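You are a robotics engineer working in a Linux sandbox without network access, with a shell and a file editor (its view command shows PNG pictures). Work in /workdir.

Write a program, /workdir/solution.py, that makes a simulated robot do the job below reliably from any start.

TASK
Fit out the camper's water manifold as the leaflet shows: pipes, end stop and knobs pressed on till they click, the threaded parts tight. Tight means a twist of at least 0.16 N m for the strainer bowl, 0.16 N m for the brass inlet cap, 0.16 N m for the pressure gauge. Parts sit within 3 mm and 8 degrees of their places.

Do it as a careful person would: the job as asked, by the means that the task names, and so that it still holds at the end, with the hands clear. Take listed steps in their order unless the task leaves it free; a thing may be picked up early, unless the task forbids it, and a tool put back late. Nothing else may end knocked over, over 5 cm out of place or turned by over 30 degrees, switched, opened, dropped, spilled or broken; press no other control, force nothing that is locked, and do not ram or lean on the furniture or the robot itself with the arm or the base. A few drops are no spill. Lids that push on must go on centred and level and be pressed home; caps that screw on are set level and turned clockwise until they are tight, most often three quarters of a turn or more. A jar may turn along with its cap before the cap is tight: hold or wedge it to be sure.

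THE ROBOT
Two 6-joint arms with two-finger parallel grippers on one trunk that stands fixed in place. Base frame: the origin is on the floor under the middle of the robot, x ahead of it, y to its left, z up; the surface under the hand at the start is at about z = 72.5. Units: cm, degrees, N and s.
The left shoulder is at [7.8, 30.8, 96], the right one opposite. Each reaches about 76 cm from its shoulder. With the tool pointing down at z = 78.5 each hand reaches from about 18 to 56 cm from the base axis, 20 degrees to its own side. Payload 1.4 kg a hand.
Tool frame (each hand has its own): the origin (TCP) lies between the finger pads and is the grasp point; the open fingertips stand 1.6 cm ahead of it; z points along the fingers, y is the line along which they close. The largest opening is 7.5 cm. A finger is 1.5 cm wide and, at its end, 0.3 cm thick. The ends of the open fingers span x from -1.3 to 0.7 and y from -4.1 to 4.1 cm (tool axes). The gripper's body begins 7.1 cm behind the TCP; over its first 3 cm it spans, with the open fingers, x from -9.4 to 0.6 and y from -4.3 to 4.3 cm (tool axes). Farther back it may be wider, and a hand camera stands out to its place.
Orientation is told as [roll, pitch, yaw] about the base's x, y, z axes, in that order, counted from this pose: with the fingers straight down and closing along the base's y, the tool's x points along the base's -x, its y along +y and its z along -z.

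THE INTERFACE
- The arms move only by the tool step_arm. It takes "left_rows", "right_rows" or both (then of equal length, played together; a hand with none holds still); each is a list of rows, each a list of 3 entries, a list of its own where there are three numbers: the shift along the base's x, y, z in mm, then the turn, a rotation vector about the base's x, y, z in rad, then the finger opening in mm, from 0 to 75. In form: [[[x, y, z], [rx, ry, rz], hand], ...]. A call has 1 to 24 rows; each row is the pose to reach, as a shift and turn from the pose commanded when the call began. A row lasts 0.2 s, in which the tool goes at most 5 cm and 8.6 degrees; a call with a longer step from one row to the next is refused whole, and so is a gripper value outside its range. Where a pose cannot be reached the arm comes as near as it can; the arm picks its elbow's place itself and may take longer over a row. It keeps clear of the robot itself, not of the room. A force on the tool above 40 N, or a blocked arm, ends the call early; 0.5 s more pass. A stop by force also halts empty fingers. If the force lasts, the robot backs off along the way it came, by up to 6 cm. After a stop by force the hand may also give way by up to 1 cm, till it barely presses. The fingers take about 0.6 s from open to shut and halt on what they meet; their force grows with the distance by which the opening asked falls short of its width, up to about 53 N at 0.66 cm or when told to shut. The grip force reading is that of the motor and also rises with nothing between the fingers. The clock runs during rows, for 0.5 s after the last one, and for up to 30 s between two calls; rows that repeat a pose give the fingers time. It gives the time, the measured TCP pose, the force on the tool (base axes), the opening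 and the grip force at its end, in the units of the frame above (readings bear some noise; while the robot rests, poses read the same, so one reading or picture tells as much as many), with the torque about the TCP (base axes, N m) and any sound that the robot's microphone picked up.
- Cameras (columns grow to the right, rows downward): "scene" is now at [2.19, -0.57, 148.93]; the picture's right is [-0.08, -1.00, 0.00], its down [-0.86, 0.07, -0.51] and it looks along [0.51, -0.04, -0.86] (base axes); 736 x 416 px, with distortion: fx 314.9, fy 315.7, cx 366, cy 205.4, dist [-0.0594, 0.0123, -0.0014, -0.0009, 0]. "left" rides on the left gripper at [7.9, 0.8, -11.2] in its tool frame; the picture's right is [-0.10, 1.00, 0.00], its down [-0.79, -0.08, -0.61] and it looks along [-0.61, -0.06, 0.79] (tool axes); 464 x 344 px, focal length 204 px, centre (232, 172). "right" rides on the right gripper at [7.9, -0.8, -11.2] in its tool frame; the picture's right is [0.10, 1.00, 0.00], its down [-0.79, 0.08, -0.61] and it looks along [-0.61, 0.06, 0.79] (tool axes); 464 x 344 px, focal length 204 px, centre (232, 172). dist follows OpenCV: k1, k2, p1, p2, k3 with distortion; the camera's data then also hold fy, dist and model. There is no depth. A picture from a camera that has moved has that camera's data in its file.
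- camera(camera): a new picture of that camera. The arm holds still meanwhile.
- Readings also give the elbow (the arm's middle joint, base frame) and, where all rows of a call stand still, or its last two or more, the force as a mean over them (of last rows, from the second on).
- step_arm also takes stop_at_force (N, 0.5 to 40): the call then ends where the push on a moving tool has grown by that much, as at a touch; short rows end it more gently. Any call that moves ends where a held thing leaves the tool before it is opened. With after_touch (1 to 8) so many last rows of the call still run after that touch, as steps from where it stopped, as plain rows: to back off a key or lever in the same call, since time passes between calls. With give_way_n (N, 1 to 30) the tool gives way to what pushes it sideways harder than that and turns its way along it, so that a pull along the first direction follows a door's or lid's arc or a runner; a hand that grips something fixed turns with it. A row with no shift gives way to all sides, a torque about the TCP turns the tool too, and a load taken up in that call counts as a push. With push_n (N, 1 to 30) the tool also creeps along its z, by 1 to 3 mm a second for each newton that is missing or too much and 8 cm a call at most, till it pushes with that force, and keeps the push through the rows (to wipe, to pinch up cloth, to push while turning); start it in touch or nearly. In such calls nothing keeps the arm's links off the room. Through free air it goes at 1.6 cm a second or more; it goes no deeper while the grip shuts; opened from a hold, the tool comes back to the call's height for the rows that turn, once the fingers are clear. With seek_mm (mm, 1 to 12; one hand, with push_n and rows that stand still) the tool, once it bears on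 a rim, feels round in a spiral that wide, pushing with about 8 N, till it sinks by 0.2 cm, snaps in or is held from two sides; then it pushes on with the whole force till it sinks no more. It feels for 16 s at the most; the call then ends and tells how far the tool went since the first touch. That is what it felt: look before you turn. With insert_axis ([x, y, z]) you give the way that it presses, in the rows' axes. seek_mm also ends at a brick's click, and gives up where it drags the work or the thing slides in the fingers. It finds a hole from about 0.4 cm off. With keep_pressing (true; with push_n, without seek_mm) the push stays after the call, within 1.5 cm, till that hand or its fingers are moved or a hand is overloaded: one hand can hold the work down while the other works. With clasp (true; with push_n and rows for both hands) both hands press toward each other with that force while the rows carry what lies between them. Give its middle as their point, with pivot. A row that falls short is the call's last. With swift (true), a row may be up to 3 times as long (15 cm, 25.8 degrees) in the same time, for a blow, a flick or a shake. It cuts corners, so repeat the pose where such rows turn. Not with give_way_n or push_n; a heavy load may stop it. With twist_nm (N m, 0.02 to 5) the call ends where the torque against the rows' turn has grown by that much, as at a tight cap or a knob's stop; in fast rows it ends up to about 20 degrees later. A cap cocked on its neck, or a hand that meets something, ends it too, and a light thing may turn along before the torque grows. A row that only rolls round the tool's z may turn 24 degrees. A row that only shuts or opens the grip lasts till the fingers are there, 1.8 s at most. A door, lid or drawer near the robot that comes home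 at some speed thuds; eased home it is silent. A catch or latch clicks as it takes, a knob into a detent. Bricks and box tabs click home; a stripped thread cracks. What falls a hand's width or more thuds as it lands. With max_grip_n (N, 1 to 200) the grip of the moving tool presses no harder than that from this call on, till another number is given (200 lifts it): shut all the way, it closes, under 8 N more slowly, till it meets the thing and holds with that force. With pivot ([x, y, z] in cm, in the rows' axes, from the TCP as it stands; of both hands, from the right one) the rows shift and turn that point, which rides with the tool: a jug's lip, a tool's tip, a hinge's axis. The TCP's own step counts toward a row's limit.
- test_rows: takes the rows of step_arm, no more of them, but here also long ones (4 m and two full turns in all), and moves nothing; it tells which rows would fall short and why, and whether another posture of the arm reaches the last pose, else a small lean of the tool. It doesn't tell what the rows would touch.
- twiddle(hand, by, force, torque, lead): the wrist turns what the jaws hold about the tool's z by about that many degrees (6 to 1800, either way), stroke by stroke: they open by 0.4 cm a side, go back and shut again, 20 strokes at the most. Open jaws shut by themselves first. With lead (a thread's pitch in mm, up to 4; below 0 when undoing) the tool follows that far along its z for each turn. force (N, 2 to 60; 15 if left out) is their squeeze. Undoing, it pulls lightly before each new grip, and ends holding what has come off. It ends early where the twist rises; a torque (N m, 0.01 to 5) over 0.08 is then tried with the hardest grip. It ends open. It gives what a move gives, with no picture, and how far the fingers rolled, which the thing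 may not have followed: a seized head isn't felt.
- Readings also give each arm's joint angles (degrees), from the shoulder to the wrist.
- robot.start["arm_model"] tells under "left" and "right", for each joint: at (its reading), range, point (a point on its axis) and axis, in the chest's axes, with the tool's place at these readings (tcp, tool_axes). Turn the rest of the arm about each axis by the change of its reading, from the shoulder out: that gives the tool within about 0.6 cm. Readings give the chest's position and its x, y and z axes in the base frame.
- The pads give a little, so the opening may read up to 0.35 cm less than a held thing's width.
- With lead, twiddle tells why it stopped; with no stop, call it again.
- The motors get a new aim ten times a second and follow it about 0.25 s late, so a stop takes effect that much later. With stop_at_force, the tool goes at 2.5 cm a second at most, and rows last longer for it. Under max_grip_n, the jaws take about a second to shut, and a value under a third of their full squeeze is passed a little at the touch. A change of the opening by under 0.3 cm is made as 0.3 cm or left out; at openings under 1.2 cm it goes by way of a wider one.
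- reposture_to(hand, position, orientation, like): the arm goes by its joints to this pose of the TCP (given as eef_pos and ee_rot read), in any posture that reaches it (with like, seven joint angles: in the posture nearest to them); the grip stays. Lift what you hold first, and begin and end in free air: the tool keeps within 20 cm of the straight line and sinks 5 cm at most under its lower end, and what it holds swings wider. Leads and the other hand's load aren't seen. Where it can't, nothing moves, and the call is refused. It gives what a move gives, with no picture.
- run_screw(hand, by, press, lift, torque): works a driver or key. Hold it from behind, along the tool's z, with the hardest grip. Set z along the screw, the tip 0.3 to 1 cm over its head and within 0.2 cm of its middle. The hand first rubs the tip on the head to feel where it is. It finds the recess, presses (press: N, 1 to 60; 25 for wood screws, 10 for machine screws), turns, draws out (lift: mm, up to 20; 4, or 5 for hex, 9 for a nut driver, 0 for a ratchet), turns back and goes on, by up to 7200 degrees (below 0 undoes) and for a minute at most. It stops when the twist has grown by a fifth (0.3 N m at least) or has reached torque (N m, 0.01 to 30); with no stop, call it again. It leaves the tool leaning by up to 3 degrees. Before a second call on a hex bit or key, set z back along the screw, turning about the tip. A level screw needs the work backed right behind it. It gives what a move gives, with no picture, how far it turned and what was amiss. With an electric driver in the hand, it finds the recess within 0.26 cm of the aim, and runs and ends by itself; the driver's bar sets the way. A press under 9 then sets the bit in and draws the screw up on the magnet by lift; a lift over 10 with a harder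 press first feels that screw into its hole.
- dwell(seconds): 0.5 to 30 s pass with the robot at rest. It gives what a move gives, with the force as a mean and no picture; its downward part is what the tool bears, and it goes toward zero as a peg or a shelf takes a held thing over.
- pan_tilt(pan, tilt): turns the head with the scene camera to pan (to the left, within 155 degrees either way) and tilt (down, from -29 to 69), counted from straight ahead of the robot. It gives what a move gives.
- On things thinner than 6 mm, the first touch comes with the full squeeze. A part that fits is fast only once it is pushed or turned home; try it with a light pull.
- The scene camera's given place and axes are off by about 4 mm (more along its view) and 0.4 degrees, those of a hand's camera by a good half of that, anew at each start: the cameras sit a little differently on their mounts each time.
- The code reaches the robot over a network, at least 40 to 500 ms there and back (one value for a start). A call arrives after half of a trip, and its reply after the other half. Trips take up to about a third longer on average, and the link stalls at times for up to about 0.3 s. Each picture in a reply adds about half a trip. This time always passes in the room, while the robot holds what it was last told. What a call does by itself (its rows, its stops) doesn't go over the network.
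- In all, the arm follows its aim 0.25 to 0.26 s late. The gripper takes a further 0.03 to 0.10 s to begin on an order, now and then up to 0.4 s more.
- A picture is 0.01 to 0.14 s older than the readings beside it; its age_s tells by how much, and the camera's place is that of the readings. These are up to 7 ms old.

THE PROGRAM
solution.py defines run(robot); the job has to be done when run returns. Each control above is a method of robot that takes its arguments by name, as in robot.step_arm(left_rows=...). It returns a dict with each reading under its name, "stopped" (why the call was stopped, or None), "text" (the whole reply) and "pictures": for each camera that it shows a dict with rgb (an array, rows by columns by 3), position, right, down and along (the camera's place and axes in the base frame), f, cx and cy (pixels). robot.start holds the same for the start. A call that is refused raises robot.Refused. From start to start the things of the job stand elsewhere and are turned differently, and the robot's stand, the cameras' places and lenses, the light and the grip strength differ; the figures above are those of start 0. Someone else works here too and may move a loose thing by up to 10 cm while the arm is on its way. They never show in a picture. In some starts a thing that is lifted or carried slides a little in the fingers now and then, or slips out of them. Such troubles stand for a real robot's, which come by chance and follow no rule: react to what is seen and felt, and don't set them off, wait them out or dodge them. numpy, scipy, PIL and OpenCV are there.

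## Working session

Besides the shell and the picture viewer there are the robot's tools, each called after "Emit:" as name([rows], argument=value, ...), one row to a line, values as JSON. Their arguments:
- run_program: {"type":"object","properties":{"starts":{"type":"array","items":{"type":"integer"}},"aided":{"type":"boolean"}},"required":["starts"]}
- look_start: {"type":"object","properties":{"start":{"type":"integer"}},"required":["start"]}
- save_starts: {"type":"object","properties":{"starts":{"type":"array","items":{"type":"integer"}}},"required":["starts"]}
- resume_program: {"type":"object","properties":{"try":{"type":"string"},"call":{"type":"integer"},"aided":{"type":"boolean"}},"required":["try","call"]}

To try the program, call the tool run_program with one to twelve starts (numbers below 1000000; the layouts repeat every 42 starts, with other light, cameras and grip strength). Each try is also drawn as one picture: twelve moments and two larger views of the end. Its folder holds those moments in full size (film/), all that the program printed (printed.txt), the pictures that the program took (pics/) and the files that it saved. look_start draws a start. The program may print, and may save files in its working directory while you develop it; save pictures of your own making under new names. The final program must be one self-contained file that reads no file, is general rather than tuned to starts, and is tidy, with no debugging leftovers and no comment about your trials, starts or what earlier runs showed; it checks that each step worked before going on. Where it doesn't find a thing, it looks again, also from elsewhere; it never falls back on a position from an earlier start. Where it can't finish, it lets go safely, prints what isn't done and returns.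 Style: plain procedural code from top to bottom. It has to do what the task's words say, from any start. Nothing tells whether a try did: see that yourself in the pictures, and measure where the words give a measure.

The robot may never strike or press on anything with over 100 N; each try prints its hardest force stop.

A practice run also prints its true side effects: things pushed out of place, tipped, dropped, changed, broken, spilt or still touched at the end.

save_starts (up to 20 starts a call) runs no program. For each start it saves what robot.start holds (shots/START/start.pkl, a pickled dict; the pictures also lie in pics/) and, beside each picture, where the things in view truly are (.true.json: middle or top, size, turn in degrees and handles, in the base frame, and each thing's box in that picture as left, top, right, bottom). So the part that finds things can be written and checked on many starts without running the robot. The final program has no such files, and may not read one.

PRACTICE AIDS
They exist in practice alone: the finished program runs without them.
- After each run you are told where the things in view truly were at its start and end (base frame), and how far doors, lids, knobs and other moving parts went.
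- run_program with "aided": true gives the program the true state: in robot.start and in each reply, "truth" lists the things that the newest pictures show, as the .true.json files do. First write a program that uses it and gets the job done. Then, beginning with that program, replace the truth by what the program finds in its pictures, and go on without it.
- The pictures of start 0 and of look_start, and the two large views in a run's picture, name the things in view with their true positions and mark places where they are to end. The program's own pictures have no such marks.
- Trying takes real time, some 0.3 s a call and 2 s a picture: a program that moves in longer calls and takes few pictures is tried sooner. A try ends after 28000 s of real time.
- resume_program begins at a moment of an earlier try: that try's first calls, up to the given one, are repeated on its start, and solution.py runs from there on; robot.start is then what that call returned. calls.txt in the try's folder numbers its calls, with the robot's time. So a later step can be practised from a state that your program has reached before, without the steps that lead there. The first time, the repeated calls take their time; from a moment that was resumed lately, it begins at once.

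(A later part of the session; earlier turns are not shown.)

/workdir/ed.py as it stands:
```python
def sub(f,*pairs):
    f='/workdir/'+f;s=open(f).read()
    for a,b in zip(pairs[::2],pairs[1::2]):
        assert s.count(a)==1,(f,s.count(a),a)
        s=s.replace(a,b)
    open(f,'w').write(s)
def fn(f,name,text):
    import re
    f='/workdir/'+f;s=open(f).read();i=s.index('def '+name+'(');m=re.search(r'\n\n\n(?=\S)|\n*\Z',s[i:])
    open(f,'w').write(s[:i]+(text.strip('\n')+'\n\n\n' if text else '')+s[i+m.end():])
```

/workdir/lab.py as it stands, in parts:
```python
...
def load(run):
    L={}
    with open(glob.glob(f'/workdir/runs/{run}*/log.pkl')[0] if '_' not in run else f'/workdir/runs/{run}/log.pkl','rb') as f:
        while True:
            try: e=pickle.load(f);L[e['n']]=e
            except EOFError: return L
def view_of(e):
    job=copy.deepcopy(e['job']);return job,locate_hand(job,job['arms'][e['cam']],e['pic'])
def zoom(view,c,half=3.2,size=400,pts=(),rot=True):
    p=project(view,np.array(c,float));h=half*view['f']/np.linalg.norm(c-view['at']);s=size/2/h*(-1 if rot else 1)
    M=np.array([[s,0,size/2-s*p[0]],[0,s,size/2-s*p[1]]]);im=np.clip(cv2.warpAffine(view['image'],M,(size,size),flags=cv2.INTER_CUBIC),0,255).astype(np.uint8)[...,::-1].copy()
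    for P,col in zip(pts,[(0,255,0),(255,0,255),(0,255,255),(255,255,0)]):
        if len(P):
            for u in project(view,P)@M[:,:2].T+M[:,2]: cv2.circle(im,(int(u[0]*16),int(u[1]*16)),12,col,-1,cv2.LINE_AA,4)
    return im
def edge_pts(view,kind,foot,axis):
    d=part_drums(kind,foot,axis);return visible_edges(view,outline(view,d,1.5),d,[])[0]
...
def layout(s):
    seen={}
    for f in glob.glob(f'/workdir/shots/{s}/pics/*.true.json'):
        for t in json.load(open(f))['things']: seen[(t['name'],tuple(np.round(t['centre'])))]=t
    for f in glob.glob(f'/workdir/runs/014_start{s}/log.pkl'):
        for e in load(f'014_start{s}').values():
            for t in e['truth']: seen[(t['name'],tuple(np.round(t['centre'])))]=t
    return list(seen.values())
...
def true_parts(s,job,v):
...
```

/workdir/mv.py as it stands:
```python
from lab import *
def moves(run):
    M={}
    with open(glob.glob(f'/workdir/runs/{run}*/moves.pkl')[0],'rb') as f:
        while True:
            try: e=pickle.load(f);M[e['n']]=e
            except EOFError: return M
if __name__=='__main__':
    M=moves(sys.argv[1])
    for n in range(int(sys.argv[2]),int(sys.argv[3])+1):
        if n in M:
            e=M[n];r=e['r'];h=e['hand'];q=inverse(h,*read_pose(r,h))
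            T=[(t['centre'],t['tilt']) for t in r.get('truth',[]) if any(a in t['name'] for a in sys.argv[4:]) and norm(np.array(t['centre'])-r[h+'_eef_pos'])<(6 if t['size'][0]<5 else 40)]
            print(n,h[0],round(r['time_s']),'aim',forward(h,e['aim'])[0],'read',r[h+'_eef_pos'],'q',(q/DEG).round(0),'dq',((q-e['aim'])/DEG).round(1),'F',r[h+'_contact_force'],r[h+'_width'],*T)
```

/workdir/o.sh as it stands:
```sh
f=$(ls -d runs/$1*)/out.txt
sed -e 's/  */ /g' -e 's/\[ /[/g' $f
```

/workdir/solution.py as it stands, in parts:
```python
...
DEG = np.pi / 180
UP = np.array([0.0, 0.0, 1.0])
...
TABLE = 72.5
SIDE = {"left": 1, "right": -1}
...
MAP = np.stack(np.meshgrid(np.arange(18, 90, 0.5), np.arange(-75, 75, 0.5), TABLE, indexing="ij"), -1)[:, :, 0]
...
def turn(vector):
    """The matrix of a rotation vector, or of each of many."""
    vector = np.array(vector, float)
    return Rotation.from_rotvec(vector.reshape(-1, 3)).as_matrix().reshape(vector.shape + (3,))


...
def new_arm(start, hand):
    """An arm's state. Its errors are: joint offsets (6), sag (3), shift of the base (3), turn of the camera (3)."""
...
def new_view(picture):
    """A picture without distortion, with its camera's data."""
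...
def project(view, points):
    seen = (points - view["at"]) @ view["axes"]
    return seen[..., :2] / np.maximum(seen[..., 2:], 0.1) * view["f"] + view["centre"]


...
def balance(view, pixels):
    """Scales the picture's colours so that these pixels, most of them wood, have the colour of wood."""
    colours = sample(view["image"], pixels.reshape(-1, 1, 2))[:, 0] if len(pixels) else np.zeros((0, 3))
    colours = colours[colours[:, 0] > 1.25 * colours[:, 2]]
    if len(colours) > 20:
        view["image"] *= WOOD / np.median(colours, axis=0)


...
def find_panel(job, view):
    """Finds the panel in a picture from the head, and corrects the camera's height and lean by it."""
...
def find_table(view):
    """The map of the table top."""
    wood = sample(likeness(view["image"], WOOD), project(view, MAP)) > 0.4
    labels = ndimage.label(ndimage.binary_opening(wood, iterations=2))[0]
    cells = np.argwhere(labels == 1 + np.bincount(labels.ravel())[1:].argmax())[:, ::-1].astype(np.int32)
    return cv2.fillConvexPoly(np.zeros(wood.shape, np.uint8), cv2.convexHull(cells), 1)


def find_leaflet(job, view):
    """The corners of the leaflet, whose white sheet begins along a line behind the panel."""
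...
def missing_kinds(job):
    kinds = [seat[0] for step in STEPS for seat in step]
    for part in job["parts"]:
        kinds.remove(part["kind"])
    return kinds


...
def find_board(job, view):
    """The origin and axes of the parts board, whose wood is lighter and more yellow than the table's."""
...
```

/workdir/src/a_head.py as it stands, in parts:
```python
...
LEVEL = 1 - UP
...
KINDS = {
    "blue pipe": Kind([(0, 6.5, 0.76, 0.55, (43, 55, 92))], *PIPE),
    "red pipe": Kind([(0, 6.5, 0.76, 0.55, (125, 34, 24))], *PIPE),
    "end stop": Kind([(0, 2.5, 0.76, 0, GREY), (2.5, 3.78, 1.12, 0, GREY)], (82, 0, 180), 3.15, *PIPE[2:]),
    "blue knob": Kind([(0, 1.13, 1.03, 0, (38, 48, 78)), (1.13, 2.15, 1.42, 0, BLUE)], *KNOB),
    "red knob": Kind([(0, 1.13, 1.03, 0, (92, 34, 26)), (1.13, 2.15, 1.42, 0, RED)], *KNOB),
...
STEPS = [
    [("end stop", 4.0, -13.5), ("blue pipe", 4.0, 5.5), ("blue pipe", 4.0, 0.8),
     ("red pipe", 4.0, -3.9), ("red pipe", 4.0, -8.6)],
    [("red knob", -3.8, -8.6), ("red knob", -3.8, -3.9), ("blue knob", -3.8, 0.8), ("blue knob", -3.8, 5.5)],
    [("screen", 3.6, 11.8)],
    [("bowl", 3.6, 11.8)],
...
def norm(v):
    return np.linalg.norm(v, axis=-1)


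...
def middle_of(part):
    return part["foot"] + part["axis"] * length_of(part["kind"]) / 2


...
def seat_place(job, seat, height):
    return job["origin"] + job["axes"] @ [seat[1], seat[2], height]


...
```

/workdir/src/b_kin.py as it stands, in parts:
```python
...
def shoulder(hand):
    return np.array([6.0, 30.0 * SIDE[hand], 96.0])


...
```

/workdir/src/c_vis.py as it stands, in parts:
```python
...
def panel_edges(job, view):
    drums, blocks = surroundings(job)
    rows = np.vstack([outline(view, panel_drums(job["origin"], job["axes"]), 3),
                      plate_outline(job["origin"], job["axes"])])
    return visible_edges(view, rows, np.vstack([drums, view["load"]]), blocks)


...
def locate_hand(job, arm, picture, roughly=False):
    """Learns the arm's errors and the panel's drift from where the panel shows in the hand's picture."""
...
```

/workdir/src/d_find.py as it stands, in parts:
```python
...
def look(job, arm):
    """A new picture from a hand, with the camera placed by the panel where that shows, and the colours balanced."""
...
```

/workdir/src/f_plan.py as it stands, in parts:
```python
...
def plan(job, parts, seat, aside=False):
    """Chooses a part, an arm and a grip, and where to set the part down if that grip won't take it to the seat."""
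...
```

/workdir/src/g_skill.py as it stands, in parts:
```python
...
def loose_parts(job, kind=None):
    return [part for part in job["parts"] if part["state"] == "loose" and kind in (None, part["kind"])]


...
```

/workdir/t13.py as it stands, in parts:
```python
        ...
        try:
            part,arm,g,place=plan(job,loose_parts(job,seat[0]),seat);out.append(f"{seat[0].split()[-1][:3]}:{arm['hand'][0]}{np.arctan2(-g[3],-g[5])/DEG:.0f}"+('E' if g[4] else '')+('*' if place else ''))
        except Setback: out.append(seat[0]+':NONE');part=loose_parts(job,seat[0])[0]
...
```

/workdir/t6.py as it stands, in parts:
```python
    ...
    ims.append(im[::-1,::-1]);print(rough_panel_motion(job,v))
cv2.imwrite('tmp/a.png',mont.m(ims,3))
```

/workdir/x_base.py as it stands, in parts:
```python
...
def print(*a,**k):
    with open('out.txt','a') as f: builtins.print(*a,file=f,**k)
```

```bash
cd /workdir && sh o.sh 018_start14 | grep -v "sight\|  *low \|grasp\|stroke\|lens" | sed -e 's/foot \[[^]]*\]//' | cut -c1-170 | head -150
```

```text
[3] panel 0.9 [53.98 7.99 73.13] [0.07 -0.15 -0.21]
[3] leaflet 0.78 [18.5 -2.5 0. ] 6.0
[3] SURVEY [] 14 [53.18 -17.31 72.5 ]
[7] locate left 0.06 28 drift [0. 0. 0.]
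[11] CALIB left [-0.02 -1.6 0.26 2.09 0.37 -1.26 0.1 0.23 0.46] [1. -0.1 0.07]
[17] locate right 0.14 52 drift [0. 0. 0.]
[21] CALIB right [0.33 -2.01 -0.23 -0.93 -1.14 0.12 0.13 0.25 0.49] [-0.37 0.28 0.1 ]
[21] PLAN ('end stop', 4.0, -13.5) right phi 60 y -0.0 pad 0.3 pick 2.39 total 10.19 from [44.01 -37.05] to None
[33] load end stop  ax [3.9 2.4] 0.85 slid [1.68 0.19 -2.05] | err mm [-3. 0.4 -0.1] tilt 1 82.4 yaw -162.0
[36] load end stop  ax [-1.8 -1.3] 0.94 slid [0.89 0.36 -0.96] | err mm [-2.9 0.3 0.3] tilt 5 78.6 yaw -162.0
[40] entered 3 [-0.32 0.34 -8.29]
[46] >> {} ['heard: snap'] [57.29, -6.3, 78.87] F [5.2, 1.4, 10.7] M [0.0, 0.01, -0.01] w 2.12 57.6
[46] pressed 15.0 1 [-5.39 -3.35 -7.74] [5.2, 1.4, 10.7]
[50] SITS end stop  ax [-1.1 -1.3] 0.92 [-0.63 0.13 -0.42] | err mm [-4.4 -0.1 -0.5] tilt 0 76.1 yaw -162.0
[50] PLAN ('blue pipe', 4.0, 5.5) left phi 32 y -0.0 pad 0.0 pick 0.83 total 3.28 from [48.12 -13.73] to None
[67] load blue pipe  ax [1.4 -0.7] 1.0 slid [-0.42 0.41 -0.4 ] | err mm [-1.9 0. 0.2] tilt 0 80.9 yaw -62.0
[70] load blue pipe  ax [-0.2 0.1] 0.93 slid [-0.26 0.43 -0.45] | err mm [-1.9 -0.4 -0.6] tilt 2 79.0 yaw -62.0
[73] entered 2 [-1.1 -0.82 -11.62]
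[81] >> {} ['heard: snap'] [57.24, 13.32, 81.48] F [0.4, -0.2, 17.4] M [0.11, 0.1, -0.06] w 1.48 57.3
[81] pressed 20.0 1 [-6.12 1.21 -8.83] [0.4, -0.2, 17.4]
[85] SITS blue pipe  ax [0.2 -0. ] 0.83 [0.18 -0.13 -0.11] | err mm [-2.2 0.5 -0.6] tilt 0 76.1 yaw -62.0
[85] PLAN ('blue pipe', 4.0, 0.8) left phi 44 y -0.0 pad 0.0 pick 0.38 total 4.65 from [53.57 -14.03] to None
[93] settle [1.77 -2.74 8.17]
[99] settle [-1.8 2.4 -7.74]
[101] load blue pipe  ax [0.8 -0.7] 0.87 slid [0.62 0.42 -0.54] | err mm [-2.7 0.6 -0.1] tilt 0 80.8 yaw -72.0
[104] load blue pipe  ax [0.6 -0.3] 0.81 slid [0.79 0.4 -0.67] | err mm [-2.4 0. -0.4] tilt 1 78.5 yaw -72.0
[108] entered 3 [-0.35 0.28 -9.45]
[117] >> {} ['heard: snap'] [56.97, 8.62, 80.98] F [3.8, -1.3, 18.8] M [0.09, 0.17, 0.0] w 1.46 58.2
[117] pressed 22.5 1 [-8.37 2.92 -12.67] [3.8, -1.3, 18.8]
[121] SITS blue pipe  ax [-5.8 2.5] 0.75 [4.86 -2.16 2.37] | err mm [-1.5 0.3 1.7] tilt 0 76.1 yaw -73.0
[121] PLAN ('red pipe', 4.0, -3.9) right phi 40 y -0.0 pad 0.0 pick 0.44 total 4.32 from [52.98 -20.54] to None
[134] load red pipe  ax [-0.1 -0. ] 0.98 slid [-0.5 0.17 0.36] | err mm [-3.1 0.8 0.5] tilt 1 81.3 yaw -68.0
[137] load red pipe  ax [0.2 0.4] 0.95 slid [-0.15 0.06 0.04] | err mm [-3.9 0.8 0.5] tilt 1 78.6 yaw -68.0
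[140] entered 2 [-1.02 -1.86 -10.95]
[148] >> {} ['heard: snap'] [57.29, 3.0, 80.7] F [1.3, 0.3, 19.6] M [-0.13, 0.14, -0.03] w 1.45 58.3
[148] pressed 20.0 1 [-7.27 -6.74 -9.67] [1.3, 0.3, 19.6]
[152] SITS red pipe  ax [1.3 0.9] 0.93 [-1.69 -1.21 0.38] | err mm [-4.7 0.1 -0.1] tilt 0 76.1 yaw -68.0
[152] PLAN ('red pipe', 4.0, -8.6) right phi 36 y -0.0 pad 0.0 pick 0.31 total 3.17 from [47.57 -20.08] to None
[164] load red pipe  ax [0.3 0.1] 0.94 slid [-0.39 0.15 0.28] | err mm [-3.8 0.4 -0.1] tilt 1 82.7 yaw -75.0
[166] load red pipe  ax [-0.1 0.1] 0.91 slid [-0.07 0.05 0.06] | err mm [-4.4 0.5 0.5] tilt 1 78.6 yaw -75.0
[170] entered 3 [-1.42 -1.64 -13.4 ]
[177] >> {} ['heard: snap'] [57.35, -1.49, 80.95] F [-0.7, 0.3, 15.8] M [-0.1, 0.07, -0.01] w 1.46 58.2
[177] pressed 17.5 1 [-5.64 -4.53 -5.85] [-0.7, 0.3, 15.8]
[181] SITS red pipe  ax [0.6 0.5] 0.92 [-0.96 -0.79 0.4 ] | err mm [-3.9 0.1 -0.1] tilt 0 76.1 yaw -75.0
[181] PLAN ('red knob', -3.8, -8.6) left phi 20 y -0.0 pad 0.0 pick 0.18 total 1.27 from [41.71 42.34] to None
[195] load red knob  ax [0.3 -0.7] 0.53 slid [0.59 0.4 -0.63] | err mm [-3. 0.3 -1.3] tilt 0 82.0 yaw 60.0
[198] load red knob  ax [-3.8 2.9] 0.36 slid [-0.21 0.03 -0.06] | err mm [-3.4 0.3 -1.4] tilt 0 78.6 yaw 60.0
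[201] entered 2 [1.39 -0.87 -7.67]
[210] >> {} ['heard: snap'] [49.85, -1.24, 79.12] F [-1.6, -0.5, 17.9] M [-0.31, -0.34, 0.0] w 2.87 57.5
[210] pressed 22.5 1 [-1.93 1.43 -7.56] [-1.6, -0.5, 17.9]
[214] SITS red knob  ax [-1.3 -1.1] 0.71 [-0.16 0.95 0.93] | err mm [-2.8 0.6 0.7] tilt 0 77.3 yaw 60.0
[214] PLAN ('red knob', -3.8, -3.9) left phi 32 y -0.0 pad 0.0 pick 0.64 total 3.04 from [66.81 20.38] to None
[230] load red knob  ax [0.3 -0.3] 0.47 slid [-0.46 -0.04 0.96] | err mm [-2.4 -0.1 -1.3] tilt 0 83.0 yaw -42.0
[233] load red knob  ax [-0.7 -0.1] 0.61 slid [-0.74 -0.16 1.04] | err mm [-2.5 -0.9 -0.5] tilt 1 78.7 yaw -42.0
[237] entered 3 [-0.04 0.52 -5.89]
[246] >> {} ['heard: snap'] [48.86, 4.04, 79.26] F [2.0, -1.0, 15.8] M [-0.1, -0.17, -0.03] w 2.87 58.9
[246] pressed 22.5 1 [-10.22 1.99 -9.87] [2.0, -1.0, 15.8]
[250] locate left 0.86 389 drift [-2.33 0.55 -0.74]
[250] SITS red knob  ax [1.1 1. ] 0.51 [-0.87 -0.02 0.4 ] | err mm [-1.5 2.1 0.1] tilt 0 77.3 yaw -42.0
[250] PLAN ('blue knob', -3.8, 0.8) left phi 8 y -0.0 pad 0.0 pick 0.09 total 0.39 from [50.57 30.8 ] to None
[261] load blue knob  ax [-6.8 9.3] 0.71 slid [0.05 0.1 -1.48] | err mm [-2.8 4. 1.1] tilt 0 82.4 yaw 53.0
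[265] load blue knob  ax [1.2 3.9] 0.41 slid [-5.68 0.22 3.78] MULTI | err mm [-1.7 -0.2 -3.7] tilt 12 78.3 yaw 4.0
[267] entered 1 [-0.63 -1.83 -6.52]
[275] >> {} ['heard: snap'] [49.33, 7.72, 79.3] F [0.7, -0.4, 15.6] M [0.19, 0.11, 0.03] w 2.84 59.7
[275] pressed 20.0 1 [-4.43 -1.15 -9.46] [0.7, -0.4, 15.6]
[279] locate left 0.95 360 drift [-1.82 0.51 0.15]
[279] SITS blue knob  ax [0.8 -0. ] 0.69 [-0.75 0.57 1.39] | err mm [-1.2 1.9 1.1] tilt 0 77.3 yaw 4.0
[279] PLAN ('blue knob', -3.8, 5.5) left phi 20 y -0.0 pad 0.0 pick 0.2 total 1.27 from [61.48 36.36] to None
[291] load blue knob  ax [0.4 -0.4] 0.72 slid [-0.41 0.02 0.81] | err mm [-0.7 1.4 -0.4] tilt 1 81.8 yaw 2.0
[293] load blue knob  ax [-1.7 1.1] 0.66 slid [-0.18 0.5 0.6 ] | err mm [-1.5 2.1 0.3] tilt 0 78.9 yaw 2.0
[296] entered 2 [-1.42 0.14 -6.9 ]
[304] >> {} ['heard: snap'] [49.3, 13.06, 79.5] F [2.3, -0.9, 18.3] M [0.01, 0.06, -0.05] w 2.82 56.7
[304] pressed 20.0 1 [-6.36 0.6 -5.35] [2.3, -0.9, 18.3]
[308] locate left 0.91 314 drift [-1.77 -0.16 0.68]
[308] SITS blue knob  ax [1.2 -1.5] 0.57 [-0.71 1.24 0.57] | err mm [-1.6 1.7 0.3] tilt 0 77.3 yaw 2.0
[308] PLAN ('screen', 3.6, 11.8) left phi 16 y -0.0 pad 0.3 pick 0.38 total 0.75 from [55.72 38.45] to None
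[319] settle [2.74 0.29 6.06]
[321] load screen  ax [-1.3 0.5] 0.74 slid [0.14 0.36 -1.4 ] | err mm [-2. 1.6 0.8] tilt 0 81.4 yaw -82.0
[323] load screen  ax [-1.1 1.5] 0.63 slid [-3.75 -0.87 2.88] | err mm [2.3 -1. -2.3] tilt 2 78.5 yaw -83.0
[325] entered 1 [2.03 -0.79 -12.17]
[327] pressed 5.0 0 [1.73 -1.97 -3.55] [-4.9, 1.3, 4.1]
[331] SITS screen  ax [-2.2 2.6] 0.48 [-1.31 -1.28 0.59] | err mm [-1.5 1. 0.2] tilt 0 76.7 yaw -85.0
[331] PLAN ('bowl', 3.6, 11.8) left phi 16 y -0.0 pad 0.0 pick 0.15 total 0.47 from [43.8 34.73] to None
[343] load bowl  ax [0.7 0.3] 0.87 slid [0.69 0.1 -0.77] | err mm [-1.3 0.9 -0.4] tilt 3 84.9 yaw 141.0
[344] settle [-2.31 0.59 -5.85]
[346] load bowl  ax [0.3 -0.1] 0.81 slid [0.96 0.15 -0.96] | err mm [-1.3 1.7 -0.4] tilt 1 81.2 yaw 141.0
[349] pull [0.25 -0.12 1.15]
[350] load bowl  ax [-1.2 0.5] 0.62 slid [1.15 0.09 -1.35] | err mm [-1.5 1.2 -0. ] tilt 1 78.6 yaw 141.0
[354] entered 3 [-0.22 -0.86 -1.8 ]
[356] pull [-0. 0.01 -0.02]
[358] STROKES left phi 20 pad 0.0 arc 152 30.11
[366] >> {'twist_nm': 0.27} ['stopped in row 4 (left hand): the torque grew by the amount asked C=M'] [57.34, 19.2, 81.34] F [-6.5, 1.4, -2.8] M [0.05, -0.08, -0.07] w 4.
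[415] >> {'twist_nm': 0.27} ['stopped in row 8 (left hand): the torque grew by the amount asked C=M'] [57.52, 19.43, 80.91] F [-4.0, 0.4, -0.3] M [0.11, 0.15, -0.03] w 4.
[432] >> {'twist_nm': 0.27} ['stopped in row 4 (left hand): the torque grew by the amount asked C=M'] [57.75, 19.4, 80.75] F [-6.8, 2.2, -0.5] M [0.06, -0.08, -0.05] w 4.
[436] settle [3.68 -1.32 8.49]
[438] settle [-3.14 0.61 -6.54]
[442] >> {'twist_nm': 0.27} ['stopped in row 12 (left hand): the torque grew by the amount asked C=M'] [57.6, 20.01, 80.79] F [3.4, 0.2, 1.4] M [0.06, -0.06, -0.08] w 4.5
[449] >> {'twist_nm': 0.27} ['stopped in row 20 (left hand): the held thing left the tool C=M'] [60.11, 19.11, 81.47] F [-1.0, 0.9, -1.6] M [0.03, -0.05, -0.03] w 0.71 0.
[453] locate left 0.88 154 drift [-2.22 0.45 1.1 ]
[455] settle [-2.92 0.24 -6.55]
[457] >> {'twist_nm': 0.27} ['stopped in row 20 (left hand): the held thing left the tool C=M'] [59.31, 19.51, 81.19] F [2.8, 0.5, -0.7] M [0.07, -0.06, 0.03] w 2.31 1.6
[462] locate left 0.17 28 drift [-1.37 1.46 0.06]
[465] >> {'twist_nm': 0.27} ['stopped in row 4 (left hand): the torque grew by the amount asked C=M'] [56.75, 19.94, 80.67] F [-6.1, 2.9, -0.2] M [-0.24, -0.42, -0.17] w 
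[469] locate left 0.14 24 drift [-0.2 0.92 0.03]
[472] >> {'twist_nm': 0.27} ['stopped in row 4 (left hand): the torque grew by the amount asked C=M'] [56.77, 19.6, 80.36] F [-4.6, 0.0, 0.9] M [-0.01, -0.08, -0.16] w 4.
[475] locate left 0.96 137 drift [-2.27 1.08 0.83]
[475] SITS bowl  ax [-1.8 -2.9] 0.89 [0.41 0.58 0.58] | err mm [-0.3 -0.3 0. ] tilt 0 76.7 yaw 142.0
[475] PLAN ('gauge', -3.8, -14.0) right phi 32 y -0.0 pad 0.0 pick 0.32 total 1.62 from [64.93 -27.86] to None
[490] load gauge  ax [0.5 -0.8] 0.66 slid [-1.79 0.07 1.26] | err mm [-0.9 0.4 0.7] tilt 1 81.7 yaw -151.0
[493] load gauge  ax [0.4 1.1] 0.54 slid [-0.14 -0.03 -0.68] | err mm [-2.4 -0.7 1.4] tilt 1 78.9 yaw -151.0
[508] NOT entered [-1.96 -0.33 -2.88]
[510] pull [-0.47 0.01 -0.16]
[512] STROKES right phi 12 pad 0.0 arc 152 31.79
[514] settle [3.58 1.54 4.9 ]
[516] locate right 0.93 230 drift [-2.26 -0.61 -0.51]
[528] settle [-2.56 -1.76 -8. ]
[532] >> {'twist_nm': 0.27} ['stopped in row 4 (right hand): the torque grew by the amount asked C=M'] [49.27, -5.92, 81.24] F [-0.7, 0.0, 0.1] M [0.09, -0.34, -0.07] w 4
[565] >> {'twist_nm': 0.27} ['stopped in row 4 (right hand): the torque grew by the amount asked C=M'] [49.28, -6.12, 80.53] F [-0.9, 0.5, 1.1] M [-0.02, -0.07, -0.07] w 
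[581] >> {'twist_nm': 0.27} ['stopped in row 4 (right hand): the torque grew by the amount asked C=M'] [49.15, -5.87, 80.8] F [-5.2, -1.9, -0.7] M [-0.01, -0.08, -0.08] w
[598] >> {'twist_nm': 0.27} ['stopped in row 5 (right hand): the torque grew by the amount asked C=M'] [49.14, -6.03, 80.7] F [-0.7, 1.6, 1.2] M [0.0, -0.08, -0.05] w 4.0
[615] >> {'twist_nm': 0.27} ['stopped in row 4 (right hand): the torque grew by the amount asked C=M'] [49.12, -6.12, 80.61] F [-1.1, -0.6, -0.1] M [0.02, -0.15, -0.09] w
[621] settle [0.99 2.23 6.57]
[643] >> {'twist_nm': 0.27} ['stopped in row 13 (right hand): the torque grew by the amount asked C=M'] [48.84, -5.94, 80.42] F [-0.2, 1.0, -0.5] M [0.04, 0.0, -0.17] w 4
[649] >> {'twist_nm': 0.27} ['stopped in row 4 (right hand): the torque grew by the amount asked C=M'] [48.94, -6.09, 80.47] F [-1.0, 0.4, 0.4] M [-0.04, 0.03, -0.07] w 4
[652] SITS gauge  ax [-0.8 -1. ] 0.8 [0.17 0.52 1.71] | err mm [-3.3 0.1 0.2] tilt 0 77.4 yaw -152.0
[652] PLAN ('cap', -4.2, 11.8) left phi 4 y -0.0 pad 0.9 pick 1.44 total 1.7 from [37.66 16.84] to None
[666] load cap  ax [0.8 0.2] 0.78 slid [0.62 0.42 -0.49] | err mm [-2.8 0.7 0.2] tilt 0 82.5 yaw 86.0
[669] load cap  ax [0.3 0.4] 0.73 slid [0.53 0.23 -0.32] | err mm [-3.1 1. -0.1] tilt 1 78.2 yaw 86.0
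[671] entered 1 [-0.22 -0.4 -4.07]
[673] pull [-0.08 -0.1 -0.31]
[675] STROKES left phi 12 pad 0.0 arc 152 34.04
[722] >> {'twist_nm': 0.27} ['stopped in row 8 (left hand): the torque grew by the amount asked C=M'] [49.03, 19.81, 78.5] F [-0.1, -0.4, 1.3] M [-0.07, 0.05, -0.08] w 3.
[737] >> {'twist_nm': 0.27} ['stopped in row 16 (left hand): the torque grew by the amount asked C=M'] [48.92, 20.09, 78.36] F [1.0, -0.7, 0.9] M [-0.02, 0.1, -0.24] w 3.
[743] >> {'twist_nm': 0.27} ['stopped in row 3 (left hand): the torque grew by the amount asked C=M'] [49.09, 19.83, 78.42] F [0.2, 0.1, -0.4] M [-0.04, -0.11, -0.17] w 3
[746] SITS cap  ax [0. -0.9] 0.67 [-0.57 -0.9 2.17] | err mm [-3.3 0.4 1.5] tilt 0 76.7 yaw 86.0
```

```bash
cd /workdir && sh o.sh 018_start0 | cut -c1-220
```

```text
[3] panel 0.89 [48.49 -7.57 73.22] [-0.14 -0. -0.1 ]
[3] leaflet 0.81 [20. -6. 0.] -7.5
[3] SURVEY [] 12 [46.19 -33.47 72.5 ]
[6] lens 0.98 [0.08 -0.09 -0.52 0. 0. 0. ]
[7] locate left 0.1 41 drift [0. 0. 0.]
[11] CALIB left [0.27 -2.46 0.31 -1.35 -0.46 4.89 0.15 0.28 0.49] [-0.78 -0.42 0.02]
[16] lens 0.94 [0.11 -0.2 -0.41 0. 0. 0. ]
[17] locate right 0.07 34 drift [0. -0. 0.]
[21] CALIB right [0.14 -2.8 -0.07 -1.63 -0.71 0.65 0.21 0.27 0.5 ] [-0.98 -0.33 0.07]
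[21] PLAN ('end stop', 4.0, -13.5) right phi -60 y -0.0 pad 0.3 pick 0.69 total 11.99 from [63.21 -35.72] to (array([32.94, 19.62, 73.26]), array([-0.5 , -0.86, 0.14]))
[24] sight end stop foot [14.13 -27.78 0.75] ax [-0.95 0.28 0.14] 0.73 0.43 | err mm [-11.7 -3.2 0.2] tilt 81 71.9 yaw 26.0
[27] low end stop foot [14.09 -27.82 0.72] ax [-0.95 0.27 0.14] 0.32 off [0.22 -0.02 0.08] | err mm [-12.2 -3.8 -0.1] tilt 81 71.9 yaw 26.0
[28] grasp 2.12 2.24
[33] load end stop foot [-15.48 27.15 5.16] ax [-0.5 -0.84 0.23] 0.93 slid [1.03 -0.61 2.13] | err mm [-10.4 -9. 2. ] tilt 81 76.3 yaw 106.0
[37] PLAN ('end stop', 4.0, -13.5) right phi -32 y -0.0 pad 0.0 pick 0.69 total 4.63 from [33.08 19.73] to None
[39] settle [-1.97 -3.67 -7.02]
[41] sight end stop foot [-14.53 28.65 0.71] ax [-0.51 -0.85 0.16] 0.55 0.57 | err mm [-3. 3.8 -0.9] tilt 81 72.0 yaw 97.0
[41] PLAN ('end stop', 4.0, -13.5) right phi -32 y -0.0 pad 0.3 pick 0.95 total 4.9 from [33.95 21.08] to None
[44] sight end stop foot [-14.84 28.53 0.73] ax [-0.49 -0.86 0.15] 0.5 0.58 | err mm [-5.8 2.4 -0.8] tilt 81 72.0 yaw 97.0
[47] low end stop foot [-14.79 28.48 0.96] ax [-0.49 -0.86 0.16] 0.35 off [-0.13 -0.12 -0.13] | err mm [-5.3 1.9 1.6] tilt 81 72.0 yaw 97.0
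[48] grasp 2.19 2.24
[53] load end stop foot [3.68 -13.16 10.32] ax [0.2 -0.2] 1.0 slid [-0.06 0.99 1. ] | err mm [-9.3 -5.4 -8.9] tilt 2 83.6 yaw 116.0
[55] load end stop foot [3.86 -13.43 6.23] ax [0.6 -1.1] 0.97 slid [-0.28 0.91 0.62] | err mm [-9.3 -5.4 -8.8] tilt 2 79.5 yaw 116.0
[58] entered 2 [-0.54 1.06 -11.12]
[73] pressed 37.5 0 [-7.04 2. -18.63] [-3.0, -1.9, 32.2]
[75] pull [-0.09 -0.15 0.6 ]
[76] load end stop foot [3.81 -13.68 5.96] ax [0.6 0.1] 0.98 slid [-0.26 0.59 0.7 ] | err mm [-9.1 -6.1 -8.5] tilt 1 79.3 yaw 116.0
[79] entered 2 [-1.56 -0.87 -9.03]
[94] pressed 37.5 0 [-6.83 3.37 -18.49] [-1.5, -0.6, 31.9]
[96] pull [-0.05 -0.16 0.73]
[97] load end stop foot [3.81 -13.7 6.16] ax [0.3 0.1] 1.0 slid [-0.29 0.64 0.54] | err mm [-9.4 -5.4 -8.5] tilt 0 79.5 yaw 115.0
[100] entered 2 [-0.45 1.26 -10.27]
[115] pressed 37.5 0 [-6.47 3.16 -18.51] [-0.4, -1.7, 32.6]
[117] pull [-0.18 -0.17 0.53]
[118] load end stop foot [3.7 -13.73 5.94] ax [0.4 -0. ] 1.0 slid [-0.28 0.46 0.28] | err mm [-8.5 -5.8 -8.7] tilt 0 79.3 yaw 115.0
[121] entered 2 [0.52 -0.22 -9.36]
[136] pressed 37.5 0 [-6.57 2.69 -18.07] [-0.9, -1.2, 33.2]
[138] pull [-0.11 -0.08 0.51]
[139] load end stop foot [3.73 -13.65 5.9 ] ax [0. 0.1] 0.95 slid [-0.13 0.65 0.28] | err mm [-8.5 -6. -8.1] tilt 1 79.2 yaw 115.0
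[139] SETBACK the end stop would not go onto its seat
[143] load end stop foot [-13.82 35.75 7.55] ax [-0.4 -0.72 -0.56] 0.09 slid [-13.23 0.61 -18.14] MULTI | err mm [-5.6 -0.7 5.8] tilt 82 76.8 yaw 111.0
```

```bash
cd /workdir && export OMP_NUM_THREADS=1 && cat mont.py | head -20; python - <<'E'
from ed import *
sub('lab.py','''    job=copy.deepcopy(e['job']);return job,locate_hand(job,job['arms'][e['cam']],e['pic'])''',
'''    job=copy.deepcopy(e['job'])
    class R:
        def camera(s,camera): return dict(pictures={camera:e['pic']},truth=e['truth'])
    job['robot']=R();arm=job['arms'][e['cam']];return job,arm,look(job,arm)
def trace_picture(job,cam,r): TRUTH[0]=r['truth'] or []''')
E
cat > pv.py <<'E'
from lab import *
# pv.py RUN n1 n2 ... : zoom round the TCP with the model's outline of the nearest part
L=load(sys.argv[1]);ims=[];half=float(os.environ.get('H',4.5));size=int(os.environ.get('S',330))
for n in map(int,sys.argv[2:]):
    job,arm,v=view_of(L[n]);tcp,ax=v['tool'];nxt=L[min([k for k in L if k>n] or [n])]['job']
    if arm['held']:
        h=nxt['arms'][arm['hand']]['held'] or arm['held'];f,a=h['in hand'];p=dict(kind=h['kind'],foot=tcp+ax@f,axis=ax@a)
    else: p=min(nxt['parts'],key=lambda p:norm((middle_of(p)-tcp)*[1,1,.3]))
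    P=edge_pts(v,p['kind'],p['foot'],p['axis'])
    a=zoom(v,middle_of(p),half,size);cv2.putText(a,str(n),(4,16),0,.5,(0,255,255));ims.append(np.vstack([a,zoom(v,middle_of(p),half,size,[P,panel_edges(job,v)[0]])]))
cv2.imwrite('tmp/a.png',np.hstack(ims))
E
python pv.py 018_start0 24 27 47 55; python - <<'E'
from lab import *
for r in ('018_start0','018_start14'):
    L=load(r)
    print([t for t in L[55 if r[-1]=='0' else 36]['truth'] if t['name']=='end stop'])
E
```

```text
import sys,cv2,numpy as np
def m(l,n):
    H=max(i.shape[0] for i in l);W=max(i.shape[1] for i in l)
    l=[np.pad(i,((0,H-i.shape[0]),(0,W-i.shape[1]),(0,0))) for i in l]
    l=l+[np.zeros_like(l[0])]*(-len(l)%n)
    return np.vstack([np.hstack(l[i:i+n]) for i in range(0,len(l),n)])
def up(f):
    im=cv2.imread(f)
    return im if 'scene' in f or 'film' in f else cv2.rotate(im,cv2.ROTATE_180)
def cr(f,x0,y0,x1,y1,s):
    return cv2.resize(up(f)[y0:y1,x0:x1],None,fx=s,fy=s,interpolation=cv2.INTER_CUBIC)
[{'name': 'end stop', 'centre': [53.3, -20.5, 81.5], 'size': [2.3, 2.3, 3.8], 'yaw': 116.0, 'tilt': 2, 'foot_top_z': [79.5, 83.4]}]
[{'name': 'end stop', 'centre': [58.3, -5.6, 80.6], 'size': [2.3, 2.3, 3.8], 'yaw': -162.0, 'tilt': 5, 'foot_top_z': [78.6, 82.7]}]
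```

View /workdir/tmp/a.png

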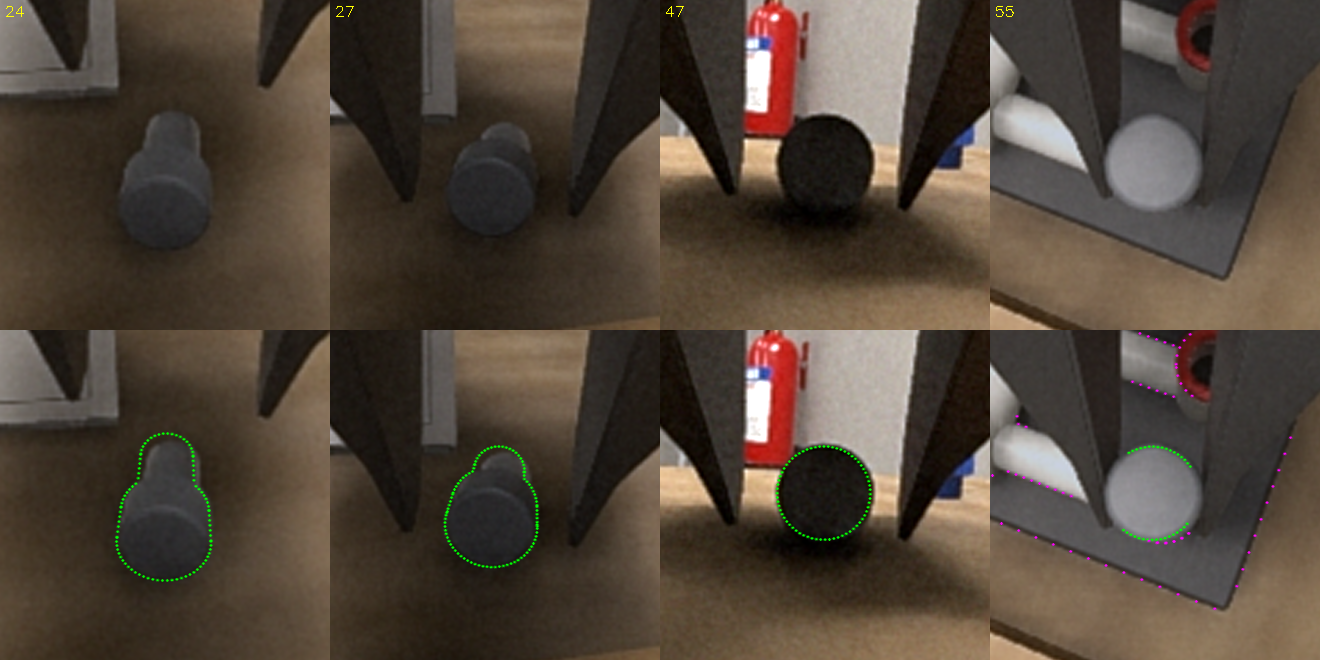

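```bash
cd /workdir && export OMP_NUM_THREADS=1 && sh o.sh 018_start14 | grep "stroke" | cut -c1-100; python mv.py 018_start14 439 473 bowl | sed -e 's/  */ /g' -e 's/\[ /[/g' | grep -v "^44[4-6]\|^45[1-5]\|^46[0-3]\|^46[7-9]"
```

```text
[366] stroke 2 2 True -0.07 [(-86.0, 76.7, [57.2, 19.7])]
[373] stroke 152 155 False 0.07 [(-86.0, 76.7, [57.2, 19.7])]
[382] stroke 152 306 False 0.08 [(-86.0, 76.7, [57.2, 19.7])]
[390] stroke 152 458 False 0.08 [(22.0, 77.0, [57.3, 19.8])]
[398] stroke 152 610 False 0.06 [(-86.0, 76.7, [57.3, 19.7])]
[407] stroke 152 761 False 0.1 [(77.0, 76.9, [57.4, 19.8])]
[415] stroke 25 786 True -0.03 [(52.0, 76.9, [57.4, 19.7])]
[423] stroke 152 938 False 0.06 [(-101.0, 76.8, [57.6, 19.8])]
[432] stroke 2 940 True -0.05 [(-103.0, 76.8, [57.6, 19.8])]
[442] stroke 117 1057 True -0.08 [(140.0, 76.7, [57.7, 19.8])]
[449] stroke 76 1133 True -0.03 [(141.0, 76.7, [57.1, 20.0])]
[457] stroke 75 1208 True 0.03 [(143.0, 76.7, [56.4, 20.3])]
[465] stroke 1 1209 True -0.17 [(143.0, 76.7, [56.6, 20.2])]
[472] stroke 1 1210 True -0.16 [(142.0, 76.7, [56.7, 20.2])]
[523] stroke 152 152 False 0.12 [(37.0, 77.9, [49.3, -5.6])]
[532] stroke 5 156 True -0.07 [(32.0, 77.9, [49.3, -5.6])]
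[541] stroke 152 308 False 0.08 [(-120.0, 77.9, [49.2, -5.7])]
[550] stroke 151 459 False 0.07 [(89.0, 77.8, [49.2, -5.7])]
[558] stroke 151 610 False 0.09 [(-62.0, 77.7, [49.2, -5.7])]
[565] stroke 2 613 True -0.07 [(-64.0, 77.7, [49.2, -5.7])]
[572] stroke 151 764 False 0.09 [(144.0, 77.7, [49.2, -5.7])]
[581] stroke 5 769 True -0.08 [(140.0, 77.7, [49.2, -5.7])]
[589] stroke 151 920 False 0.07 [(-12.0, 77.6, [49.1, -5.7])]
[598] stroke 6 926 True -0.05 [(-18.0, 77.6, [49.1, -5.7])]
[607] stroke 151 1077 False 0.05 [(-169.0, 77.5, [49.1, -5.7])]
[615] stroke 4 1081 True -0.09 [(-173.0, 77.5, [49.1, -5.7])]
[625] stroke 151 1233 False 0.1 [(36.0, 77.5, [49.1, -5.7])]
[634] stroke 152 1384 False 0.07 [(-116.0, 77.4, [49.0, -5.6])]
[643] stroke 37 1421 True -0.17 [(-152.0, 77.4, [48.9, -5.6])]
[649] stroke 1 1422 True -0.07 [(-152.0, 77.4, [48.9, -5.6])]
[683] stroke 152 152 False 0.05 [(-86.0, 77.3, [49.0, 20.2])]
[691] stroke 152 303 False 0.09 [(123.0, 77.2, [48.9, 20.2])]
[699] stroke 151 454 False 0.09 [(-28.0, 77.1, [48.9, 20.2])]
[707] stroke 152 606 False 0.13 [(180.0, 77.0, [48.9, 20.2])]
[715] stroke 152 757 False 0.06 [(28.0, 76.9, [49.0, 20.2])]
[722] stroke 20 778 True -0.08 [(7.0, 76.9, [48.9, 20.2])]
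[729] stroke 152 930 False 0.07 [(-145.0, 76.8, [49.0, 20.2])]
[737] stroke 130 1060 True -0.24 [(87.0, 76.7, [48.9, 20.2])]
[743] stroke 1 1061 True -0.17 [(86.0, 76.7, [49.0, 20.2])]
439 l 1201 aim [57.76 19.3 80.68] read [57.88, 19.18, 80.77] q [-13. 63. -42. -29. 19. 76.] dq [-0.1 0.3 -0.8 0.4 -0.1 -0. ] F [-1.5, -0.6, -0.6] 6.54 ([57.6, 19.8, 79.0], 0)
440 l 1203 aim [57.81 19.25 80.71] read [57.74, 19.21, 80.74] q [-13. 63. -42. -29. 19. 76.] dq [-0.1 0.2 -0.5 0.6 0. -0.1] F [-0.8, -0.5, -0.2] 4.54 ([57.6, 19.8, 79.0], 0)
441 l 1209 aim [57.61 19.6 80.86] read [57.41, 19.74, 80.88] q [-11. 53. -23. -53. -1. -1.] dq [0.1 0.2 -0.7 1.3 0.1 0.6] F [2.7, -1.2, -1.2] 4.54 ([57.6, 19.8, 78.9], 0)
442 l 1213 aim [57.74 19.95 80.67] read [57.6, 20.01, 80.79] q [-10. 57. -30. -43. -14. -42.] dq [-0.6 -6.5 12.8 -16.3 6.4 36.6] F [3.4, 0.2, 1.4] 4.54 ([57.7, 19.8, 78.9], 0)
443 l 1215 aim [57.6 20.01 80.79] read [57.58, 19.97, 80.78] q [-10. 57. -30. -44. -14. -42.] dq [-0. -0. 0.1 -0. -0. -0.1] F [2.3, -0.7, 0.2] 6.54 ([57.7, 19.8, 78.9], 0)
447 l 1229 aim [57.81 19.35 80.62] read [57.86, 19.35, 80.45] q [-13. 62. -41. -30. 19. 76.] dq [0. 0. 0.3 -0.5 0. 0.1] F [3.7, -0.9, 0.2] 6.54 ([57.7, 19.8, 78.9], 0)
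448 l 1232 aim [57.83 19.35 80.55] read [57.89, 19.34, 80.54] q [-13. 63. -41. -29. 19. 76.] dq [0. 0.1 -0.1 -0. 0. 0.1] F [0.0, 0.9, 0.0] 4.52 ([57.7, 19.8, 78.9], 0)
449 l 1238 aim [57.66 19.65 80.8 ] read [60.11, 19.11, 81.47] q [-11. 54. -23. -59. -1. -1.] dq [-0.1 0.6 -1.3 -4.8 0.2 0.2] F [-1.0, 0.9, -1.6] 0.71 ([57.1, 20.0, 78.9], 0)
450 l 1240 aim [60.11 19.11 81.47] read [60.17, 19.02, 81.53] q [-11. 53. -23. -59. -1. -1.] dq [0. -0. -0. -0.1 -0.3 -0. ] F [0.5, -0.1, 0.3] 6.48 ([57.1, 20.0, 78.9], 0)
456 l 1260 aim [57.03 19.53 79.92] read [57.19, 19.52, 80.19] q [-13. 61. -37. -31. 19. 76.] dq [0.1 -0.1 -0.3 0.1 -0.1 0. ] F [-4.7, 0.4, 0.1] 4.54 ([57.1, 20.0, 78.9], 0)
457 l 1265 aim [57.17 19.81 80.77] read [59.31, 19.51, 81.19] q [-11. 53. -22. -59. -1. -1.] dq [0.2 1. -1.7 -3.7 -0. 0.5] F [2.8, 0.5, -0.7] 2.31 ([56.4, 20.3, 78.9], 0)
458 l 1267 aim [59.31 19.51 81.19] read [59.49, 19.45, 81.22] q [-11. 53. -22. -59. -1. -1.] dq [0. 0.1 -0.1 -0.4 -0.1 -0. ] F [2.2, 0.2, -0.2] 6.48 ([56.4, 20.3, 78.9], 0)
459 l 1270 aim [57.31 19.51 80.61] read [57.26, 19.61, 80.73] q [-13. 59. -35. -34. 19. 71.] dq [0.1 -0.5 0.6 -0.4 -0.2 -0.6] F [2.4, 0.4, 0.2] 6.48 ([56.4, 20.3, 78.9], 0)
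464 l 1286 aim [57.38 19.52 80.68] read [56.79, 19.86, 80.71] q [-13. 61. -38. -29. 19. 75.] dq [0.1 -0. -0.1 1.6 0.3 -0.3] F [-0.5, 0.9, 0.5] 4.57 ([56.6, 20.2, 78.9], 0)
465 l 1288 aim [57.21 19.76 80.8 ] read [56.75, 19.94, 80.67] q [-13. 60. -37. -30. 19. 75.] dq [-1.8 8.4 -17.2 25. 20.3 76. ] F [-6.1, 2.9, -0.2] 4.57 ([56.6, 20.2, 78.9], 0)
466 l 1289 aim [56.75 19.94 80.67] read [56.68, 19.94, 80.71] q [-13. 60. -37. -30. 19. 75.] dq [-0. 0.1 -0.3 0.5 -0. 0.2] F [-6.0, 1.8, -1.2] 6.48 ([56.6, 20.2, 78.9], 0)
470 l 1300 aim [57.36 19.46 80.61] read [57.42, 19.46, 80.64] q [-13. 61. -39. -30. 19. 76.] dq [-0. 0.3 -0.6 0.4 0.1 0.1] F [0.9, 0.0, 0.2] 6.48 ([56.6, 20.2, 78.9], 0)
471 l 1302 aim [57.38 19.46 80.62] read [56.8, 19.62, 80.4] q [-13. 61. -38. -29. 20. 76.] dq [-0.1 0.2 -0. 1.3 0.2 -0. ] F [1.8, -0.8, 1.7] 4.61 ([56.7, 20.2, 78.9], 0)
472 l 1303 aim [57.21 19.76 80.8 ] read [56.77, 19.6, 80.36] q [-13. 60. -36. -31. 19. 75.] dq [-2.1 8.4 -16.4 23.9 20.3 76.2] F [-4.6, 0.0, 0.9] 4.57 ([56.7, 20.2, 78.9], 0)
473 l 1304 aim [56.77 19.6 80.36] read [56.81, 19.61, 80.62] q [-13. 60. -37. -31. 19. 75.] dq [0. -0.1 -0.5 0.5 -0. -0.1] F [-3.5, 0.7, -0.7] 6.48 ([56.7, 20.2, 78.9], 0)
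```

```bash
cd /workdir && export OMP_NUM_THREADS=1 && ls -l --time-style=full-iso runs/018_start*/{out.txt,calls.txt} | cut -c30-; ls -l --time-style=full-iso solution.py | cut -c25-; du -sh runs/018*; df -h . | tail -1; cat > t14.py <<'E'
from lab import *
J={}
for s in range(40):
    start=pickle.load(open(f'shots/{s}/start.pkl','rb'))
    pic=[e for e in load(f'014_start{s}').values() if e['cam']=='scene'][0]['pic'] if os.path.exists(f'runs/014_start{s}') else start['pictures']['scene']
    job=dict(origin=TABLE*UP,axes=np.eye(3),parts=[],clutter=np.zeros((0,15)));v=new_view(pic)
    balance(v,project(v,MAP[36:100:4,70:230:4]).reshape(-1,2))
    if not find_panel(job,v): print(s,'no panel');continue
    job['table']=find_table(v);job['leaflet']=find_leaflet(job,v);job['board']=find_board(job,v)
    job['parts'],off=true_parts(s,job,v)
    b=[t for t in layout(s) if t['name']=='parts board']
    if b: job['board']=np.r_[b[0]['centre'][:2],TABLE]+off,turn(UP*(b[0]['yaw']+90)*DEG)
    job['arms']={h:new_arm(start,h) for h in SIDE};J[s]=job
    print(s,missing_kinds(job),end='; ')
pickle.dump(J,open('tmp/J40.pkl','wb'))
E
timeout 550 python t14.py
```

```text
8 1970-01-01 00:00:00.000000000 +0000 runs/018_start0/calls.txt
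6 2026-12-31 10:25:09.973445634 +0000 runs/018_start0/out.txt
6 1970-01-01 00:00:00.000000000 +0000 runs/018_start14/calls.txt
0 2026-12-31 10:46:57.625493428 +0000 runs/018_start14/out.txt
 81046 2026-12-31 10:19:46.933433827 +0000 solution.py
23M	runs/018_start0
98M	runs/018_start14
/dev/vda        252G  2.6G   79G   4% /
0 ['end stop']; 1 ['red knob', 'screen']; 2 []; 3 []; 4 []; 5 []; 6 []; 7 []; 8 []; 9 []; 10 ['blue pipe']; 11 []; 12 []; 13 []; 14 []; 15 ['red knob']; 16 ['cap']; 17 []; 18 []; 19 []; 20 []; 21 []; 22 []; 23 []; 24 []; 25 []; 26 []; 27 []; 28 no panel
29 ['red knob']; 30 ['end stop']; 31 []; 32 []; 33 []; 34 []; 35 ['blue knob', 'blue knob']; 36 []; 37 []; 38 []; 39 ['bowl']; 
```

```bash
cd /workdir && export OMP_NUM_THREADS=1 && cat > t15.py <<'E'
from lab import *
import lab
J=pickle.load(open('tmp/J40.pkl','rb'));LAST=[0]
def tt(*a): LAST[0]=a
lab.trace=tt
for s in map(int,sys.argv[1:]):
    if s not in J: continue
    job=J[s];out=[]
    for seat in sum(STEPS,[]):
        P=loose_parts(job,seat[0])
        if not P: job['parts'].append(dict(kind=seat[0],state='seated',foot=seat_place(job,seat,KINDS[seat[0]].home),axis=UP));continue
        try:
            part,arm,g,place=plan(job,P,seat);a=LAST[0];pick=a[a.index('pick')+1] if 0 else a[10];tot=a[12]
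            if pick>3 or place or seat[0]=='end stop' or tot>8: out.append(f"{seat[0].split()[-1][:3]}:{arm['hand'][0]}{np.arctan2(-g[3],-g[5])/DEG:.0f}"+('E' if g[4] else '')+('*' if place else '')+f"({pick:.0f}/{tot:.0f})")
        except Setback: part=P[0];out.append(seat[0]+f":NONE d={min(norm((middle_of(part)-shoulder(h))*LEVEL) for h in SIDE):.1f} rel={(middle_of(part)-job['origin'])[:2].round(1)}")
        part.update(state='seated',foot=seat_place(job,seat,KINDS[seat[0]].home),axis=UP)
    print(s,*out,flush=True)
E
(timeout 570 python t15.py $(seq 0 19) > tmp/p1.txt &  timeout 570 python t15.py $(seq 20 39) > tmp/p2.txt; wait); cat tmp/p1.txt tmp/p2.txt
```

```text
0
1 sto:r90E*(7/20)
2 sto:r-32(2/7)
3 sto:l116*(3/15)
4 end stop:NONE d=68.0 rel=[14.3 -6.6]
5 sto:r-60*(5/17)
6 sto:r-76*(1/14)
7 sto:r-28(9/12)
8 sto:r124*(4/18) scr:l52(5/7)
9 sto:r104*(2/14)
10 sto:r-44(3/10)
11 end stop:NONE d=66.3 rel=[11.2 -7.3]
12 sto:r132*(2/16)
13 sto:r-52*(10/23)
14 sto:r56(2/9)
15 sto:l120*(2/14)
16 sto:r90E*(9/22)
17 sto:r116*(2/15)
18 sto:r90E*(11/24)
19 sto:r104*(1/13)
20 sto:r-90E*(7/20)
21 sto:r-40(6/12)
22 sto:l112*(12/24)
23 sto:r124*(4/17)
24 end stop:NONE d=65.7 rel=[12.3 -2.6]
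25 sto:l90E*(6/19)
26 sto:r-0E*(6/20)
27 sto:r-45E*(7/19)
29 sto:r-44(6/14)
30
31 sto:r-40(1/8)
32 sto:r52(3/9)
33 sto:r120*(2/15) cap:NONE d=71.4 rel=[ 23.4 -30.1]
34 sto:l90E*(8/20)
35 sto:r96*(1/14)
36 sto:r-45E*(8/20) cap:r52(7/11)
37 sto:r90E*(8/20)
38 sto:l112*(3/15)
39 sto:r120*(5/18)
```

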